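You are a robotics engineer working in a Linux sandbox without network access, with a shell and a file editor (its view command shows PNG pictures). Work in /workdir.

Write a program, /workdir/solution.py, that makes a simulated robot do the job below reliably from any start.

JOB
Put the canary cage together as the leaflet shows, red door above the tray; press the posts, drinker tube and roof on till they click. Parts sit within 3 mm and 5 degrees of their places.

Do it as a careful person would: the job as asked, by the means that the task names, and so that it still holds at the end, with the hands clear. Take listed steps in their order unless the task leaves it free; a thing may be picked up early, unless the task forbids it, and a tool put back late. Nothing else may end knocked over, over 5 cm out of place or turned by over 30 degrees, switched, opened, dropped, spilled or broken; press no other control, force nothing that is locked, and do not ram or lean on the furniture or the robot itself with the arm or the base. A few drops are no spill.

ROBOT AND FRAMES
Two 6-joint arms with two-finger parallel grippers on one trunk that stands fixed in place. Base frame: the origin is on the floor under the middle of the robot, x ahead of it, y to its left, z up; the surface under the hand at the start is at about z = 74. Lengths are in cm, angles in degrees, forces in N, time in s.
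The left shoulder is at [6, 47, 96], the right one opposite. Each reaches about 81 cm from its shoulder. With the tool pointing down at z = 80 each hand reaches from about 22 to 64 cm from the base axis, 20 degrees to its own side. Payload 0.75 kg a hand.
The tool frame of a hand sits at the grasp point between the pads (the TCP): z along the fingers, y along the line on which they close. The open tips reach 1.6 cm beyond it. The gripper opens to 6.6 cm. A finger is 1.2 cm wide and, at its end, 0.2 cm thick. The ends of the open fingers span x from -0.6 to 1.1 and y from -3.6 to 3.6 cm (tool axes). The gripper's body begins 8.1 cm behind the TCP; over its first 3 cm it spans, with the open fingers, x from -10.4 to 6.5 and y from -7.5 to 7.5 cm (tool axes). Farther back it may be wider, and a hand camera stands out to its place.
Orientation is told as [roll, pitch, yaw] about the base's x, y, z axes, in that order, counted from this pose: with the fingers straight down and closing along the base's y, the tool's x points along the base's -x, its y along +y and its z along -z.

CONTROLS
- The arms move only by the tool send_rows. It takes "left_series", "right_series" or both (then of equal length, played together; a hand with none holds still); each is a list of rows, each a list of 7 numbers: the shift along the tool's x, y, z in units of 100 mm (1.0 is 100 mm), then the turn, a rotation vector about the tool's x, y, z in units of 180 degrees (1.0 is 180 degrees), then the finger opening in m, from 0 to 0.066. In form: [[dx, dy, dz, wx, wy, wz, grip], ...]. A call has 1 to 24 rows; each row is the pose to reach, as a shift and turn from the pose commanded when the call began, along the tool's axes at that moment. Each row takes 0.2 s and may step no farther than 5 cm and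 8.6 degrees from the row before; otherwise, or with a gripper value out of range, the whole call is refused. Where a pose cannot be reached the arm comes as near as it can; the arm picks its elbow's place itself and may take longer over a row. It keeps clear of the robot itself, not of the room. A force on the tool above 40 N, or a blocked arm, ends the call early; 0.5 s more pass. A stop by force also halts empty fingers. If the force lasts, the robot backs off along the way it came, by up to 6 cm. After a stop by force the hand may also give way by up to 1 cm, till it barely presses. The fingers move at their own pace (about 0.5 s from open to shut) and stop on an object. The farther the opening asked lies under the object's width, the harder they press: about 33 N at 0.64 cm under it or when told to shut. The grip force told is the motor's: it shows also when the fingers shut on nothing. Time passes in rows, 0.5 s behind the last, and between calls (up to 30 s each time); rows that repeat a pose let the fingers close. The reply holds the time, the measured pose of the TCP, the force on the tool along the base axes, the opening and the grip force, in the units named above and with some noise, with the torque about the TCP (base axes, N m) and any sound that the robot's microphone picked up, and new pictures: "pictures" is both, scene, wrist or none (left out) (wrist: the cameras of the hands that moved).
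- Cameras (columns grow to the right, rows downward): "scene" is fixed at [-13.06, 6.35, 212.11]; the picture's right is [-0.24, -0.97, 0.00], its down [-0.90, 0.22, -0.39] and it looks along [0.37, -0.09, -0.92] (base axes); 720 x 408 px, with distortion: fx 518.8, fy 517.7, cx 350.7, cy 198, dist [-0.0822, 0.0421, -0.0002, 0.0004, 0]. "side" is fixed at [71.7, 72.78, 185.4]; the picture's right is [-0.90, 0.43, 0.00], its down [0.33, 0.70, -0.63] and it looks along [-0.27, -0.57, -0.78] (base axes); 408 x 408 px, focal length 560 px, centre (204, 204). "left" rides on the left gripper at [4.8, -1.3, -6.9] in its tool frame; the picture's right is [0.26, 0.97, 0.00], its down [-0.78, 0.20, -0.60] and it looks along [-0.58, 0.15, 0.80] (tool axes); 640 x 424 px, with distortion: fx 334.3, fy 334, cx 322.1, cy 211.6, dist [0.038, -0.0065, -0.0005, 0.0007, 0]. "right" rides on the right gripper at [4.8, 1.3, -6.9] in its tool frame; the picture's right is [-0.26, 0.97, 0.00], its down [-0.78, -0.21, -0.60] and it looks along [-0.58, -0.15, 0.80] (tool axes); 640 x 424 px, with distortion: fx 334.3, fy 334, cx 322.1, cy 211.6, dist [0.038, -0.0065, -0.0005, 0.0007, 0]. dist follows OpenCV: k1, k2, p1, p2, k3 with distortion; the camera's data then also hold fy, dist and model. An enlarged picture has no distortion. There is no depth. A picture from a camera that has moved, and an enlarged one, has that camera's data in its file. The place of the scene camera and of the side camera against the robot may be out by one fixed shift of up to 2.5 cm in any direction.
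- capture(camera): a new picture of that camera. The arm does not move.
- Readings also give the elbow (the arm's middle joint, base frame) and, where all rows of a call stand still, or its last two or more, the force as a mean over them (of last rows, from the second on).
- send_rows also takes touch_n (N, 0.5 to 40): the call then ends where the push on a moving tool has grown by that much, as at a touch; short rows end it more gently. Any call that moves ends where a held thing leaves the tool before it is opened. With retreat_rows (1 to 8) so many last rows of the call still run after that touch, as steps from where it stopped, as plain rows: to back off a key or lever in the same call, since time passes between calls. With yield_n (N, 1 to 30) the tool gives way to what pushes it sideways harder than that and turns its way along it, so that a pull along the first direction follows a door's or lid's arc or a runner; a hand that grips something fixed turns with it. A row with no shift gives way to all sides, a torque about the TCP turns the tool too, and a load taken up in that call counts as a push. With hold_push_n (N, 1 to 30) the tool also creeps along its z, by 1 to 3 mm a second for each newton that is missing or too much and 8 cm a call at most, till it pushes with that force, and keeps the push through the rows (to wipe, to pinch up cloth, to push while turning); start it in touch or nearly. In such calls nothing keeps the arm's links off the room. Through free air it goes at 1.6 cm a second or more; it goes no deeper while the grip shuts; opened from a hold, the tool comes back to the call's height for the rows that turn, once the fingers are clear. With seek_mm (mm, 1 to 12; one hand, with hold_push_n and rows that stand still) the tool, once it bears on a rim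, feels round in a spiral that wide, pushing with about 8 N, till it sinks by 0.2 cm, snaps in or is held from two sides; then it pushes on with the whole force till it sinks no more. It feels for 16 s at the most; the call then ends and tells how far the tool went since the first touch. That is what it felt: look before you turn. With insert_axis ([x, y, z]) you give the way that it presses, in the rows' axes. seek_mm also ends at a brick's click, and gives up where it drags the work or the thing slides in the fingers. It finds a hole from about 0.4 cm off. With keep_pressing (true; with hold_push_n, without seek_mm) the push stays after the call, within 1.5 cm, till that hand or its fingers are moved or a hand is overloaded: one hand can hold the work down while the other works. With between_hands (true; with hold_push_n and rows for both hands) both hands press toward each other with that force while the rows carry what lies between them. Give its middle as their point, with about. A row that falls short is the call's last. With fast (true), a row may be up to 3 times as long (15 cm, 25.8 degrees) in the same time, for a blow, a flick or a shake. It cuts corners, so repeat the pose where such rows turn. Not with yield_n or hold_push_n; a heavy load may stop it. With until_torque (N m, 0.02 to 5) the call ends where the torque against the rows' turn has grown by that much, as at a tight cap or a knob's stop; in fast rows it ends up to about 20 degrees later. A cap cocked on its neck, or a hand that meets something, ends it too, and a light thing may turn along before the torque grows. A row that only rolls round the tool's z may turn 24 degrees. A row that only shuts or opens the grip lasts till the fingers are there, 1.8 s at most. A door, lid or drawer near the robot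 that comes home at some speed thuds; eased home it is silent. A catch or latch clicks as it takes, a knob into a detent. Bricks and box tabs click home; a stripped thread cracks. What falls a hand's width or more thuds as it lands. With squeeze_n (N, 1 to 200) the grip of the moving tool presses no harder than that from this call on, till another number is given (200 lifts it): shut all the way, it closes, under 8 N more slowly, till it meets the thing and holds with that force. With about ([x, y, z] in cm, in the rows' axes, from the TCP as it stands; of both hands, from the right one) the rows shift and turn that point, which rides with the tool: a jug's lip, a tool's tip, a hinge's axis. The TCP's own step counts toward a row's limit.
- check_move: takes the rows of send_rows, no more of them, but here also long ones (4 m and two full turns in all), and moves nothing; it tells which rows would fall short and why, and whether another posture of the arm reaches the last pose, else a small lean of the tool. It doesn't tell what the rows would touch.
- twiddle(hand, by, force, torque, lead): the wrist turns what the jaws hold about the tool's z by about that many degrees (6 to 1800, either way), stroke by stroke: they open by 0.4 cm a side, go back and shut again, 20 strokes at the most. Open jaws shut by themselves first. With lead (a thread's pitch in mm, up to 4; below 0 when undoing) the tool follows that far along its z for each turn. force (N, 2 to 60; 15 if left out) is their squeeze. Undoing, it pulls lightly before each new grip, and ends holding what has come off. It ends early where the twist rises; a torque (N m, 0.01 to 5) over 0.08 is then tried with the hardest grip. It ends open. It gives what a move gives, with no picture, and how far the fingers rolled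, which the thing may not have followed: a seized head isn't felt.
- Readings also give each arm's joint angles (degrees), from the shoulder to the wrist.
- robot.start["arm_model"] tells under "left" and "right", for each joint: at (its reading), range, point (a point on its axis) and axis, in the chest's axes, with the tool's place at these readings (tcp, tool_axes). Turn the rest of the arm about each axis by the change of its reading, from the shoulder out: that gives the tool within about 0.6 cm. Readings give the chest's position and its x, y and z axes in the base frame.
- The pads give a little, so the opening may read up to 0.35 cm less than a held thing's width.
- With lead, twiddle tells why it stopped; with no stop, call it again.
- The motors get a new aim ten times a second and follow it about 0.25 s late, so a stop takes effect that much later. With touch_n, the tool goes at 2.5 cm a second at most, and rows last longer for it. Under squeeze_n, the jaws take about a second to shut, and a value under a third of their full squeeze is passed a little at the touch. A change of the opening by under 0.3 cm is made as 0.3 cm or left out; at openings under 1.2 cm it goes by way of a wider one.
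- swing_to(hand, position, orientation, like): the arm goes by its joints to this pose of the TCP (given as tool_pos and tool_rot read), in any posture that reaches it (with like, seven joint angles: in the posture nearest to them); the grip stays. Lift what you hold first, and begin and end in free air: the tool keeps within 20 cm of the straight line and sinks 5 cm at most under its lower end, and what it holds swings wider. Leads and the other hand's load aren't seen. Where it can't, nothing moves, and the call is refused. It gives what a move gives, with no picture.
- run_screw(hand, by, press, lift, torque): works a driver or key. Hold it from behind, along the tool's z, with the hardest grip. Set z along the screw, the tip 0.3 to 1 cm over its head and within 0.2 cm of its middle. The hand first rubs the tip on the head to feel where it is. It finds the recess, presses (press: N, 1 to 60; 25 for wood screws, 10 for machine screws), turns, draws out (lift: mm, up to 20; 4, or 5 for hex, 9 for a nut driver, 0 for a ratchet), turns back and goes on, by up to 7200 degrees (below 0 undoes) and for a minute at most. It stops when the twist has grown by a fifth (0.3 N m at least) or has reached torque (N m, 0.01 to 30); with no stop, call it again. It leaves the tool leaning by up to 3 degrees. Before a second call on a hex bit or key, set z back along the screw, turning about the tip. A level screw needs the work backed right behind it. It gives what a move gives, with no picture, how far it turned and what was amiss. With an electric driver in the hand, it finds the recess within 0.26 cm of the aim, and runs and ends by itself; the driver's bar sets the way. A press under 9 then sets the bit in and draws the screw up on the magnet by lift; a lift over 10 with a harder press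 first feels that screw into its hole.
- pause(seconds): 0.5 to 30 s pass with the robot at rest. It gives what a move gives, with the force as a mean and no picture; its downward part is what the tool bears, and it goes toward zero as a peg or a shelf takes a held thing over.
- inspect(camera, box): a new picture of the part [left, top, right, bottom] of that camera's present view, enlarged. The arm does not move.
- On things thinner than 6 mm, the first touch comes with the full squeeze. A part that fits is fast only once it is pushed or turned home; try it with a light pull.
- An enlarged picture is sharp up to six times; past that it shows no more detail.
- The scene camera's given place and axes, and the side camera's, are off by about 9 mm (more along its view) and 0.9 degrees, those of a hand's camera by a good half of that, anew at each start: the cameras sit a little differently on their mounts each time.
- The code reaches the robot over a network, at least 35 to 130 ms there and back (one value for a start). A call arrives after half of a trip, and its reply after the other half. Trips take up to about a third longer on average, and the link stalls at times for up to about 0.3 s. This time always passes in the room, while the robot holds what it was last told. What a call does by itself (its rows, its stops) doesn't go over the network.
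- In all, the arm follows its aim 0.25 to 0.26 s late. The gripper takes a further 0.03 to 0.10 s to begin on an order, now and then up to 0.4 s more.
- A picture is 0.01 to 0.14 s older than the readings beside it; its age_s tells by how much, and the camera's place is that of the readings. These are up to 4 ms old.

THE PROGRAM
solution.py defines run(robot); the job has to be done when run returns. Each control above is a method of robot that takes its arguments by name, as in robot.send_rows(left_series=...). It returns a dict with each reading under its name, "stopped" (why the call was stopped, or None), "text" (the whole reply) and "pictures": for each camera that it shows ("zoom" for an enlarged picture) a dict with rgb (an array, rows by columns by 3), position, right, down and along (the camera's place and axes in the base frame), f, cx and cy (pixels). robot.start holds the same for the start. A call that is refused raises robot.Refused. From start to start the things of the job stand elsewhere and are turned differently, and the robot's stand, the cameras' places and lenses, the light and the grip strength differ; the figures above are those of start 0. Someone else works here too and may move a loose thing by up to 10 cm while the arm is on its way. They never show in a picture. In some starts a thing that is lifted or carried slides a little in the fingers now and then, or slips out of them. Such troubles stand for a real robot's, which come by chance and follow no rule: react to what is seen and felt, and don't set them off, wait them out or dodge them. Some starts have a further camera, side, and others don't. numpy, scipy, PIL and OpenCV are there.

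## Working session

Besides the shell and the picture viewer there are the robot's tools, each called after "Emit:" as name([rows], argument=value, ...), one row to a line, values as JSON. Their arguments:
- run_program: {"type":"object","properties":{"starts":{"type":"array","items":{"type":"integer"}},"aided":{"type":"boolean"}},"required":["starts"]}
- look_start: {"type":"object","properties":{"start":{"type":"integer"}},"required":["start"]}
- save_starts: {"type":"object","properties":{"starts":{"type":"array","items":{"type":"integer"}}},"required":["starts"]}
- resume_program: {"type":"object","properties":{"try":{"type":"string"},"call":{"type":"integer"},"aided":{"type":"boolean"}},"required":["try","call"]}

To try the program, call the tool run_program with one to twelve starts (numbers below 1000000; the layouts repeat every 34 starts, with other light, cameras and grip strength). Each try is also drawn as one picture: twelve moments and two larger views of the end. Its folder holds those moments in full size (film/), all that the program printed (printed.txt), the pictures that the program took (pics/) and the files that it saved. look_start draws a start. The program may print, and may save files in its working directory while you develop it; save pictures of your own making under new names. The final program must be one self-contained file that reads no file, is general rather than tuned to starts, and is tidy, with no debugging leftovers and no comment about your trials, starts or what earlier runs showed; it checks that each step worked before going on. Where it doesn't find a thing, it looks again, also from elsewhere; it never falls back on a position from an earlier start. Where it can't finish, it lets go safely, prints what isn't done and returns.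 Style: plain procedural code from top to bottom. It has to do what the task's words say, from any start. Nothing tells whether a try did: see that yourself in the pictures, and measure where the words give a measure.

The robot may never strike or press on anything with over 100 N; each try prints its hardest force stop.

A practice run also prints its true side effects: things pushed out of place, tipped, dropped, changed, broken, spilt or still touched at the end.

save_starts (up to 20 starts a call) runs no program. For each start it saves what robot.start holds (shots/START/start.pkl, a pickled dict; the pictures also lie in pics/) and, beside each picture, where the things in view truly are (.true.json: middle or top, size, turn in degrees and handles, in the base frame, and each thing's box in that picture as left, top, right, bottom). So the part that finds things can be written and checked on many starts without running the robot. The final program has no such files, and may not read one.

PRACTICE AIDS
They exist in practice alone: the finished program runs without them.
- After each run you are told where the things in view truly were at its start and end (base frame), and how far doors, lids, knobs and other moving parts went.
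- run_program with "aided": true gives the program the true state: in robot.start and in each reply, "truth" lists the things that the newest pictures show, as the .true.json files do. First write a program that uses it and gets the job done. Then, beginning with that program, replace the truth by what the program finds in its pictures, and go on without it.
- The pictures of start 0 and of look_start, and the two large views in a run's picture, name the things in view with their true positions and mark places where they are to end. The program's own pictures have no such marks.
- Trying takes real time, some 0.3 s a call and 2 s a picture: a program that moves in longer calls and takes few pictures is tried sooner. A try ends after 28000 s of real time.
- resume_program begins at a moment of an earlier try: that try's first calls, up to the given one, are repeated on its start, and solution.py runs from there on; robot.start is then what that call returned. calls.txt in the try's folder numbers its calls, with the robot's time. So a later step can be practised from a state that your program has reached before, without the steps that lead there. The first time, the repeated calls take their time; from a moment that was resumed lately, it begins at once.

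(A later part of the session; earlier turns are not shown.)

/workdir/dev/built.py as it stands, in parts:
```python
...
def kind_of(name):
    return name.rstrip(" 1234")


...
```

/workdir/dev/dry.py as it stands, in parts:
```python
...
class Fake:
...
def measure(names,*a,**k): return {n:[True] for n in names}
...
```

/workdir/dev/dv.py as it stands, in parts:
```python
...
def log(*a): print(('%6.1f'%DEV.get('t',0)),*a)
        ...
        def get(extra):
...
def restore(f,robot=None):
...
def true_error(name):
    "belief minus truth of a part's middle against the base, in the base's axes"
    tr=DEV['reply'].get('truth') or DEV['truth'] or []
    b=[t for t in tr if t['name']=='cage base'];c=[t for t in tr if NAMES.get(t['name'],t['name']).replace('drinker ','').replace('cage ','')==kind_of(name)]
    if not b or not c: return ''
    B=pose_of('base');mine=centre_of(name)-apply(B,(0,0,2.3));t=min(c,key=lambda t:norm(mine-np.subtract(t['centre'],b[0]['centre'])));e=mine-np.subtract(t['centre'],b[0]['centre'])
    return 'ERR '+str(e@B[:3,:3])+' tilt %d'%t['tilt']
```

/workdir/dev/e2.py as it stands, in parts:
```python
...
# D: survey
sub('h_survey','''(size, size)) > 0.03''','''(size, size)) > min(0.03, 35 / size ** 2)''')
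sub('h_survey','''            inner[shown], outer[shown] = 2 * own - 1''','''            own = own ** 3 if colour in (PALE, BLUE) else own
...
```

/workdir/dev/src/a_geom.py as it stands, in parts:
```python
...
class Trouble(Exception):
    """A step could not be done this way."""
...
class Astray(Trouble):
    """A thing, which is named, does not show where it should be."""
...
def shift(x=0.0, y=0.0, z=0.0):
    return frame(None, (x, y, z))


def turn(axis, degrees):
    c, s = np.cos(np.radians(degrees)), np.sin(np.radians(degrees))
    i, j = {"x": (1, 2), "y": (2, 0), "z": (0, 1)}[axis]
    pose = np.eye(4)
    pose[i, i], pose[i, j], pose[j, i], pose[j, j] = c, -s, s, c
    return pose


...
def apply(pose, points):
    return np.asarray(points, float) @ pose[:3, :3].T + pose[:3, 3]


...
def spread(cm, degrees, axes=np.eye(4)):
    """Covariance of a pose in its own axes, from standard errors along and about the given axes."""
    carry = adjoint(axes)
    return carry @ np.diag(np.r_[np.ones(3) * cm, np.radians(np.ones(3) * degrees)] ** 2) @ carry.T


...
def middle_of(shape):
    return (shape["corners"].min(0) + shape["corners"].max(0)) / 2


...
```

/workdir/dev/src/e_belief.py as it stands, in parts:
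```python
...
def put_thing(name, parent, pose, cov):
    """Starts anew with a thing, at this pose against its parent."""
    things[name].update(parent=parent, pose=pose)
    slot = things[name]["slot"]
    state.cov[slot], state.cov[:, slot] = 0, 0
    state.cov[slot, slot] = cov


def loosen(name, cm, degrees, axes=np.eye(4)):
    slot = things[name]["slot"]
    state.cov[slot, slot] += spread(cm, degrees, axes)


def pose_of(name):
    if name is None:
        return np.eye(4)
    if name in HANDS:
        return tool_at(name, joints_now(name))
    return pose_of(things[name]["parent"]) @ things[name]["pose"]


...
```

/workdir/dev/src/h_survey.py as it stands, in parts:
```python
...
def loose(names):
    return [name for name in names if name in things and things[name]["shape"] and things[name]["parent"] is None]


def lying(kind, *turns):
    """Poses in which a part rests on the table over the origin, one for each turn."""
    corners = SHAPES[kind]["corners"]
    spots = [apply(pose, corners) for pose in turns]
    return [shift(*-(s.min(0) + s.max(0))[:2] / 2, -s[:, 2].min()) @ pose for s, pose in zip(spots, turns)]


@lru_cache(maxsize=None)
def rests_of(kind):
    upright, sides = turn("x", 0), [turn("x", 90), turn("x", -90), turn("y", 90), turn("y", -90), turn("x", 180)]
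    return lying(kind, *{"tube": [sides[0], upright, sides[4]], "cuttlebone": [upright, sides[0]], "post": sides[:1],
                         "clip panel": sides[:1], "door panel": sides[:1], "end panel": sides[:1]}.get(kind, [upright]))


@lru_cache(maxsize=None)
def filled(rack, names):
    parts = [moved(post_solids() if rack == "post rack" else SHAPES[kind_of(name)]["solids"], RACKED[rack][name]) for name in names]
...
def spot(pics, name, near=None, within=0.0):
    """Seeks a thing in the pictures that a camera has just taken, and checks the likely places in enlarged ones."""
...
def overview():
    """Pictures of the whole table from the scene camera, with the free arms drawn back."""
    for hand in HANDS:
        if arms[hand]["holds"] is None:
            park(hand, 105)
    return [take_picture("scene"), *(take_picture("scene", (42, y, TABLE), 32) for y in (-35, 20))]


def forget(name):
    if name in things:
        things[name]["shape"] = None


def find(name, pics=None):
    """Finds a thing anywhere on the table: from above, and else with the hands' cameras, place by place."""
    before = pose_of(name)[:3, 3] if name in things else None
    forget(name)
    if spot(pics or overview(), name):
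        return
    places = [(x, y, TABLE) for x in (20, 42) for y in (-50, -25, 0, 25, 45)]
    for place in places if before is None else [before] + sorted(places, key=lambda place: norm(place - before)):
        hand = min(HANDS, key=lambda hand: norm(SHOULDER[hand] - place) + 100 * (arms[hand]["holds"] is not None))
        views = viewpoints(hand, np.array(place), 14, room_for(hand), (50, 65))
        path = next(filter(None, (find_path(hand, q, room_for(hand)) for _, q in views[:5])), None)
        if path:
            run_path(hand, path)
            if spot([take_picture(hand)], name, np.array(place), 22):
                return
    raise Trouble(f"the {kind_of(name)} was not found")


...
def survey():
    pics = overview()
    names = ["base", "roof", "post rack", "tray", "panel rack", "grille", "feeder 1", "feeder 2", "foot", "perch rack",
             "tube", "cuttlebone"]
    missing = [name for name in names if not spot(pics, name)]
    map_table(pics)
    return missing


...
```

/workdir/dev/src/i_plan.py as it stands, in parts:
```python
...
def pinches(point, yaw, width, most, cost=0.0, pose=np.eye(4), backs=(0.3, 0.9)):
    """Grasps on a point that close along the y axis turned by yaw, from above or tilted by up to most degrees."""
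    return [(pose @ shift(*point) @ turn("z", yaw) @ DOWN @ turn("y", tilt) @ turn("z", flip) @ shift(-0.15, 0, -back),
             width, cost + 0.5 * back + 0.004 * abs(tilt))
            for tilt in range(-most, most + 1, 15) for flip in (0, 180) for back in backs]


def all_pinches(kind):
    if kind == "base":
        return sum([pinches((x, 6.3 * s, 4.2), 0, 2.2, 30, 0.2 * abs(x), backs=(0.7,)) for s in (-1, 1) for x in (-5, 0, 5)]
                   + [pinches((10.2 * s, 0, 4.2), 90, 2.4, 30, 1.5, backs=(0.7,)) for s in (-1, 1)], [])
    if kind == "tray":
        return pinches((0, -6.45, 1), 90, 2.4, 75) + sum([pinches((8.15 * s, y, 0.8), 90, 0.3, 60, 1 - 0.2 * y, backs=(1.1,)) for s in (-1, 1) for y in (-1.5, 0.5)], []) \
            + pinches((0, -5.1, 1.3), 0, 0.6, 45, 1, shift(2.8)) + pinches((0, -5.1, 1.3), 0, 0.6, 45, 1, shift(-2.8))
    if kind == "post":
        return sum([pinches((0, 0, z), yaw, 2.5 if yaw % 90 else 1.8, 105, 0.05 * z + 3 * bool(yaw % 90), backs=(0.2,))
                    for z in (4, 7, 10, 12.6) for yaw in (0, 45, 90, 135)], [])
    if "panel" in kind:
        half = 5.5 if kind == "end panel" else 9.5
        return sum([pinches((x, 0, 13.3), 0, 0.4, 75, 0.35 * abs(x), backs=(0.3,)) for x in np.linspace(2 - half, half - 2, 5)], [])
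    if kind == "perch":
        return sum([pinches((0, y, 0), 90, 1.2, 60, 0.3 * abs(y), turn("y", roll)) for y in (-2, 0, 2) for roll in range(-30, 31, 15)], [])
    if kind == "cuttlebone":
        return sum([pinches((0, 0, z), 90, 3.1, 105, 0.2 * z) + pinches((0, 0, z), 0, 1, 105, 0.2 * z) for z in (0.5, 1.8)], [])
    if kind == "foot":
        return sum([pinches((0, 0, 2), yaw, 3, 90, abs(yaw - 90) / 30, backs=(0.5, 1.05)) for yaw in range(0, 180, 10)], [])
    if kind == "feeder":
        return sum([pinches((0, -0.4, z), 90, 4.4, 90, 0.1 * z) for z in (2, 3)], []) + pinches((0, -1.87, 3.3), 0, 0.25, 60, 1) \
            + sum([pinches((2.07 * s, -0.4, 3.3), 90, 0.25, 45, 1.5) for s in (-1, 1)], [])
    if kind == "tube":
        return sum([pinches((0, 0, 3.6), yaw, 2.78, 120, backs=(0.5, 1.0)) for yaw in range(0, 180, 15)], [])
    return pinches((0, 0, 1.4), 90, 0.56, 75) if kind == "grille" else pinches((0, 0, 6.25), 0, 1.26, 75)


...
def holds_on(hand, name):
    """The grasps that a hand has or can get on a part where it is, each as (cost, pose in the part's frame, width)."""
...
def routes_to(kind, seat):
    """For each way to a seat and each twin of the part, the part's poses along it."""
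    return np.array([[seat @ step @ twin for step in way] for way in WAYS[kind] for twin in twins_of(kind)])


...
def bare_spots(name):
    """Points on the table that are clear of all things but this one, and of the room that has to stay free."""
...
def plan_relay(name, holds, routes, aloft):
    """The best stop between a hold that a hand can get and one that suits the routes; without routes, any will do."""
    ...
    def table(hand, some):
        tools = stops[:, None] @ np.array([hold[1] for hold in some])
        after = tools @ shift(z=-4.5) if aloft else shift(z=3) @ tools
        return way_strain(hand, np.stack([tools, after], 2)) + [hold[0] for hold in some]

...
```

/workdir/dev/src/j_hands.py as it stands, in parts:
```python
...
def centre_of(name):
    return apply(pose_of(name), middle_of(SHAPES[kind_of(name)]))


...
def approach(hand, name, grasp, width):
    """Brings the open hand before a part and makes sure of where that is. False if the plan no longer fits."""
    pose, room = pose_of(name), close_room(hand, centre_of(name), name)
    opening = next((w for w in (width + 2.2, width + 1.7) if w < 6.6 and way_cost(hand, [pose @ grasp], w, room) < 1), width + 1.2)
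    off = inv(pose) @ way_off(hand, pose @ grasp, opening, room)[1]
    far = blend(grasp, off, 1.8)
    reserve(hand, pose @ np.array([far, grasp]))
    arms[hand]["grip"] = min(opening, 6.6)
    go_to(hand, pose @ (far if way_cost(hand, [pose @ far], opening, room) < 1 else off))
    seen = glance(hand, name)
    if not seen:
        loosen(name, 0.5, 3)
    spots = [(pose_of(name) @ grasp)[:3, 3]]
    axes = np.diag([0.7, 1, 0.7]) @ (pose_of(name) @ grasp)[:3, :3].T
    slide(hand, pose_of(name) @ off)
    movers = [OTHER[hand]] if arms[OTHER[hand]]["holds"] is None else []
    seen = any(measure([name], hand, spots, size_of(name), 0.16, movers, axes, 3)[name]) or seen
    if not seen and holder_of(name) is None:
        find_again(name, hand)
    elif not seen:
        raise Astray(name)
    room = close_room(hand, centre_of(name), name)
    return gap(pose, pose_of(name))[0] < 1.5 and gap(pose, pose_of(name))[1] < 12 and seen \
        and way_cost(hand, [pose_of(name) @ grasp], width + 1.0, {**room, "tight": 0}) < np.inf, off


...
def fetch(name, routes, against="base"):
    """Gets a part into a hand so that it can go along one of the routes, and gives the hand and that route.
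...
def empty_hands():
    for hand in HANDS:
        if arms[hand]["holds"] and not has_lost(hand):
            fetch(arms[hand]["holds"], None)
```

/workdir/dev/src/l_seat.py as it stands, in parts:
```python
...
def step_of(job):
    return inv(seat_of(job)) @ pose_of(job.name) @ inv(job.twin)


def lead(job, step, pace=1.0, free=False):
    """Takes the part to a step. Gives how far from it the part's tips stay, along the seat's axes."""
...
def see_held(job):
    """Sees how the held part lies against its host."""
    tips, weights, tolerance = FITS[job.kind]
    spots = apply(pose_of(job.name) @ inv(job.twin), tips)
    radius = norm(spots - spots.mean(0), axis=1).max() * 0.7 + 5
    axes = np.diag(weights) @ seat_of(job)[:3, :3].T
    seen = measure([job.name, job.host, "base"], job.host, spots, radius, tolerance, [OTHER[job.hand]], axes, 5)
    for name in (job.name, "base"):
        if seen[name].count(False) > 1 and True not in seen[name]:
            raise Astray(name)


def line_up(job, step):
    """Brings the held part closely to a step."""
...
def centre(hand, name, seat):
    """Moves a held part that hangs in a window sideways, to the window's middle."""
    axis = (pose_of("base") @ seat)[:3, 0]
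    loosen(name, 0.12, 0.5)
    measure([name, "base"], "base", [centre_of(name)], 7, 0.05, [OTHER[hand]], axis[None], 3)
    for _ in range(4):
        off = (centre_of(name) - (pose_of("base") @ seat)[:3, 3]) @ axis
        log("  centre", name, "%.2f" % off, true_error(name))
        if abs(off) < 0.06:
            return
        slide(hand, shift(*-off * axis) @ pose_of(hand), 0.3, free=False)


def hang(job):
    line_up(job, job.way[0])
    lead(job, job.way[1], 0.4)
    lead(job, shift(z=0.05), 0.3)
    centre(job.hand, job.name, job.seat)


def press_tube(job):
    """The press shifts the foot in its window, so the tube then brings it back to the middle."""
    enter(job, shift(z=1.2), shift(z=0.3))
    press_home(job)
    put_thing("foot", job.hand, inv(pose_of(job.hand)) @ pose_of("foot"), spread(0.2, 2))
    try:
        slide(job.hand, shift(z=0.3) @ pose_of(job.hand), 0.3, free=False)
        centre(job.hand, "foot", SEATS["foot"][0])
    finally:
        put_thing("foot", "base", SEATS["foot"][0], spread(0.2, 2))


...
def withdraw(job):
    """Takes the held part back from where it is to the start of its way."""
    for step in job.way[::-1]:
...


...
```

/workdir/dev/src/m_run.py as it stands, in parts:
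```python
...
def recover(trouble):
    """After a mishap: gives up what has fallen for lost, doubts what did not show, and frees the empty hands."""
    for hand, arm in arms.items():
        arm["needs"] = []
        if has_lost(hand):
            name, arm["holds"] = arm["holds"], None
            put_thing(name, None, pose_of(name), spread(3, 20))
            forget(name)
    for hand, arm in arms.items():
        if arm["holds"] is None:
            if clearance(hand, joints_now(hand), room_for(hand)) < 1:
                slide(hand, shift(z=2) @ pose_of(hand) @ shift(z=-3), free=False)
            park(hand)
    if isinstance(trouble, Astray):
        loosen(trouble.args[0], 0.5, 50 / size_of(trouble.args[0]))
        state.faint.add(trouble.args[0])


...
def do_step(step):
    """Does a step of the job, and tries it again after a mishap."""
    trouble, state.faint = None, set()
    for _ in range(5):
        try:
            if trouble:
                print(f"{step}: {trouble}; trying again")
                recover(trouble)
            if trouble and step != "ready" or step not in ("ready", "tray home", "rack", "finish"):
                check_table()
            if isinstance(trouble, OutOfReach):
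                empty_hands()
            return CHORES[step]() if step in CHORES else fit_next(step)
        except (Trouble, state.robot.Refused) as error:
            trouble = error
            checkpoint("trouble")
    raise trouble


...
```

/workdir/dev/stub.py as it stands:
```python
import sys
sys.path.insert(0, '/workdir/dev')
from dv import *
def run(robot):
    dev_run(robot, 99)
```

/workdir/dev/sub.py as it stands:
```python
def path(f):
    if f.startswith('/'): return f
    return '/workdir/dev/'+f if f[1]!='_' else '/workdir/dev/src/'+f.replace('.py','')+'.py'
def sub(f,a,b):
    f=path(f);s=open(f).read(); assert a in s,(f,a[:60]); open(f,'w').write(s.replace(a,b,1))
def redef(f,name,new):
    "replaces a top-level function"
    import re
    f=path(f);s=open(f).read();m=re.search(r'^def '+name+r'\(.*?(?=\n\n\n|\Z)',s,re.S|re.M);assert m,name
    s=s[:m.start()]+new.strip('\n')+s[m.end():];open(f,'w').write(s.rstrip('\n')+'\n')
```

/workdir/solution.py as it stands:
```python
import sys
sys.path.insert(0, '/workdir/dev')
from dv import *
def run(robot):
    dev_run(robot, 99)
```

View /workdir/dev/o.png

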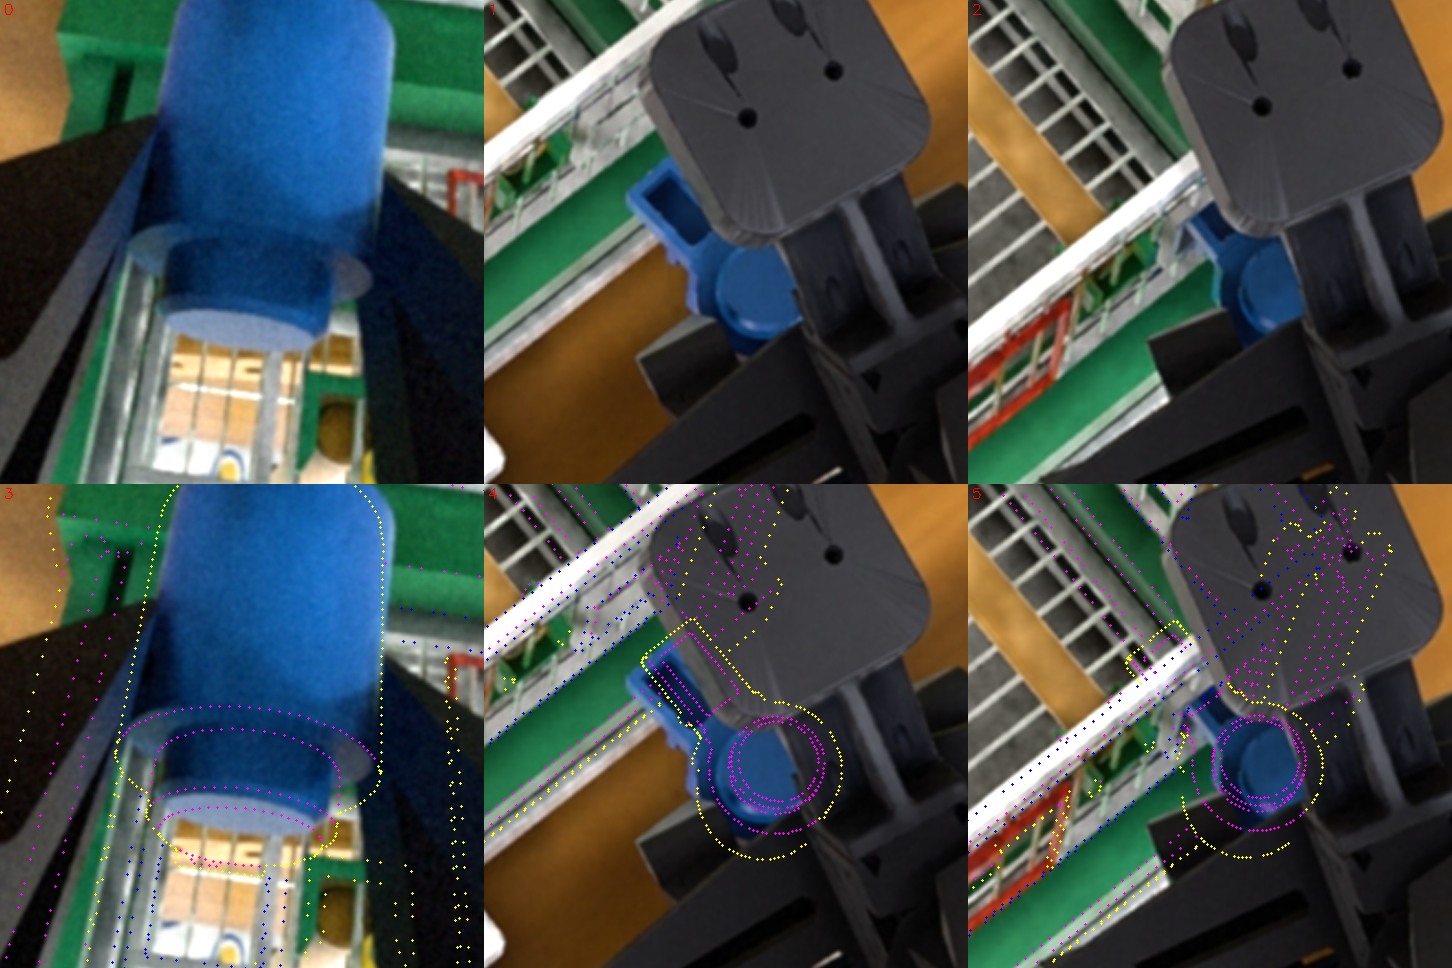

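```bash
cd /workdir/dev; cat > e5.py <<'EOF'
from sub import *
redef('l_seat','hang','''
def hang(job):
    """The part goes in till it meets the panel, and down along it. A look shows whether its hook is behind the sill."""
    tips = FITS[job.kind][0]
    for more in (0.25, 0.35, 0.5):
        line_up(job, job.way[0])
        lead(job, shift(y=more) @ job.way[1], 0.4)
        lead(job, shift(0, more - 0.1, 0.05), 0.3)
        loosen(job.name, 0.12, (4, 1, 2), shift(*middle_of(SHAPES[job.kind])))
        loosen("base", (more, more, 0), (0, 0, 1))
        seen = see_held(job)
        miss = (apply(step_of(job), tips) - tips).mean(0)
        log("  hung", seen, miss, true_error(job.name))
        if seen and miss[1] > -0.35 and miss[2] < 0.45:
            return centre(job.hand, job.name, job.seat)
        withdraw(job)
    raise Trouble(f"the {job.kind} does not hook on")
''')
sub('l_seat','''    """Sees how the held part lies against its host."""''','''    """Sees how the held part lies against its host, and gives whether it showed."""''')
sub('l_seat','''            raise Astray(name)
''','''            raise Astray(name)
    return True in seen[job.name]
''')
sub('l_seat','''    loosen(name, 0.12, 0.5)
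    measure([name, "base"], "base", [centre_of(name)], 7''','''    measure([name, "base"], "base", [centre_of(name)], 7''')
sub('h_survey','''    before = pose_of(name)[:3, 3] if name in things else None
    forget(name)
''','''    before = pose_of(name)[:3, 3] if name in things else None
    lose(name)
''')
sub('h_survey','''def find(name, pics=None):''','''def lose(name):
    """Gives a thing up for lost, somewhere on the table."""
    if name in things:
        put_thing(name, None, pose_of(name), spread(3, 20))
        forget(name)


def find(name):''')
sub('h_survey','spot(pics or overview(), name)','spot(overview(), name)')
sub('m_run','''            put_thing(name, None, pose_of(name), spread(3, 20))
            forget(name)
''','''            lose(name)
''')
redef('h_survey','rests_of','''
def rests_of(kind):
    """The poses in which a part can lie on the table; it starts in the first."""
    upright, sides = turn("x", 0), [turn("x", 90), turn("x", 180), turn("y", 90), turn("y", -90)]
    turns = {"tube": [sides[0], upright, sides[1]], "cuttlebone": [upright, sides[0]], "post": sides[:1], "feeder": [upright, *sides],
             "foot": [upright, *(turn("y", 90) @ turn("z", roll) for roll in (-12.5, -167.5))]}
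    return lying(kind, *turns.get(kind, sides[:1] if kind.endswith("panel") else [upright]))
''')
sub('i_plan','''backs=(0.5, 1.05)) for yaw in range(0, 180, 10)], [])''','''backs=(0.5, 1.05)) for yaw in range(0, 180, 10)], []) \\
            + pinches((0, 0, 0), 0, 4.2, 105, 5, shift(z=2.1) @ turn("x", 90), backs=(0.6,))''')
sub('i_plan','''1.5) for s in (-1, 1)], [])
    if kind == "tube"''','''1.5) for s in (-1, 1)], []) \\
            + pinches((0, -0.4, 1.3), 0, 3.2, 105, 5, backs=(0.6,))
    if kind == "tube"''')
EOF
python e5.py; grep -n "lru_cache" -A1 src/h_survey.py; cat > t1.py <<'EOF'
from dry import *
dv.log=lambda *a:print(*a) if 'plan' in a[0] else 0
F=glob.glob('/workdir/runs/027_start4/cp/*_s16.pkl')[0]
for name,r,xy,yaw in (('foot',1,(24,-22),40),('foot',2,(23,-13),103),('feeder 1',1,(33,22),10),('feeder 1',3,(33,22),70),('feeder 1',2,(33,22),70)):
    restore(F);state.robot=Fake();put_thing(name,None,shift(*xy,74)@turn('z',yaw)@rests_of(kind_of(name))[r],spread(.1,1));print(name,r)
    try: fit(name,SEATS[kind_of(name)][0])
    except Trouble as e: print(e)
EOF
python t1.py 2>&1 | sed -E 's/np\.(float64|int64)\(([^)]*)\)/\2/g; s/([0-9]\.[0-9]{1})[0-9]+/\1/g'
```

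```text
29:@lru_cache(maxsize=None)
30-def rests_of(kind):
--
38:@lru_cache(maxsize=None)
39-def filled(rack, names):
foot 1
plan foot {'cost': inf}
the arms can't bring the foot to its place
foot 2
plan foot {'cost': inf}
the arms can't bring the foot to its place
feeder 1 1
plan feeder 1 {'cost': inf}
the arms can't bring the feeder to its place
feeder 1 3
plan feeder 1 {'cost': inf}
the arms can't bring the feeder to its place
feeder 1 2
plan feeder 1 {'cost': inf}
the arms can't bring the feeder to its place
```

```bash
cd /workdir/dev; cat > t1.py <<'EOF'
from dry import *
dv.log=lambda *a:print(*a) if 'plan' in a[0] else 0
F=glob.glob('/workdir/runs/027_start4/cp/*_s16.pkl')[0]
for name,r,xy,yaw in (('foot',1,(30,-26),40),('foot',2,(26,-20),103),('feeder 1',1,(30,-26),10),('feeder 1',3,(30,-26),70),('feeder 1',2,(30,-26),70)):
    restore(F);state.robot=Fake();put_thing(name,None,shift(*xy,74)@turn('z',yaw)@rests_of(kind_of(name))[r],spread(.1,1))
    H={h:holds_on(h,name) for h in HANDS};R=pose_of('base')@routes_to(kind_of(name),SEATS[kind_of(name)][0])
    print(name,r,[(len(H[h]),sorted({x[2] for x in H[h]})) for h in HANDS],len(bare_spots(name)),plan_relay(name,H,R,False)['cost'],plan_relay(name,H,R,True)['cost'],plan_relay(name,H,None,False)['cost'])
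print({n:centre_of(n)[:2].round() for n in loose(things)})
EOF
python t1.py 2>&1 | sed -E 's/np\.(float64|int64)\(([^)]*)\)/\2/g; s/([0-9]\.[0-9]{1})[0-9]+/\1/g'
```

```text
foot 1 [(0, []), (10, [4.2])] 233 inf inf inf
foot 2 [(0, []), (3, [4.2])] 233 inf inf inf
feeder 1 1 [(0, []), (28, [4.4])] 261 inf inf 3.9
feeder 1 3 [(0, []), (4, [3.2])] 261 inf 12.5 inf
feeder 1 2 [(0, []), (0, [])] 261 inf inf inf
{'base': array([35., -0.]), 'roof': array([ 60., -31.]), 'post rack': array([66., -4.]), 'panel rack': array([55., 33.]), 'feeder 1': array([ 30., -26.]), 'feeder 2': array([30., 30.]), 'foot': array([ 30., -22.]), 'perch rack': array([ 44., -24.]), 'tube': array([ 54., -12.])}
```

```bash
cd /workdir/dev; python - <<'EOF'
from sub import *
sub('i_plan','''pinches((0, 0, 0), 0, 4.2, 105, 5, shift(z=2.1) @ turn("x", 90), backs=(0.6,))''','''pinches((0, 1.15, 2.9), 0, 5.3, 90, 5, backs=(1.1, 1.5))''')
sub('m_run','''            if isinstance(trouble, OutOfReach):
                empty_hands()
''','''            if isinstance(trouble, OutOfReach):
                empty_hands()
                if trouble.args[0] in loose(SMALL):
                    fetch(trouble.args[0], None)
''')
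EOF
sed -i 's/(30,-26)/(28,-34)/g; s/(26,-20)/(28,-34)/' t1.py; python t1.py 2>&1 | sed -E 's/np\.(float64|int64)\(([^)]*)\)/\2/g; s/([0-9]\.[0-9]{1})[0-9]+/\1/g' | head -5; python build.py /tmp/x.py; cp stub.py ../solution.py
```

```text
foot 1 [(0, []), (5, [5.3])] 233 12.9 inf 10.6
foot 2 [(0, []), (6, [5.3])] 233 13.8 inf 11.6
feeder 1 1 [(0, []), (26, [4.4])] 261 inf inf 3.8
feeder 1 3 [(0, []), (4, [3.2])] 261 inf 12.9 inf
feeder 1 2 [(0, []), (0, [])] 261 inf inf inf
unused top: set()
2622 lines, longest 171
```

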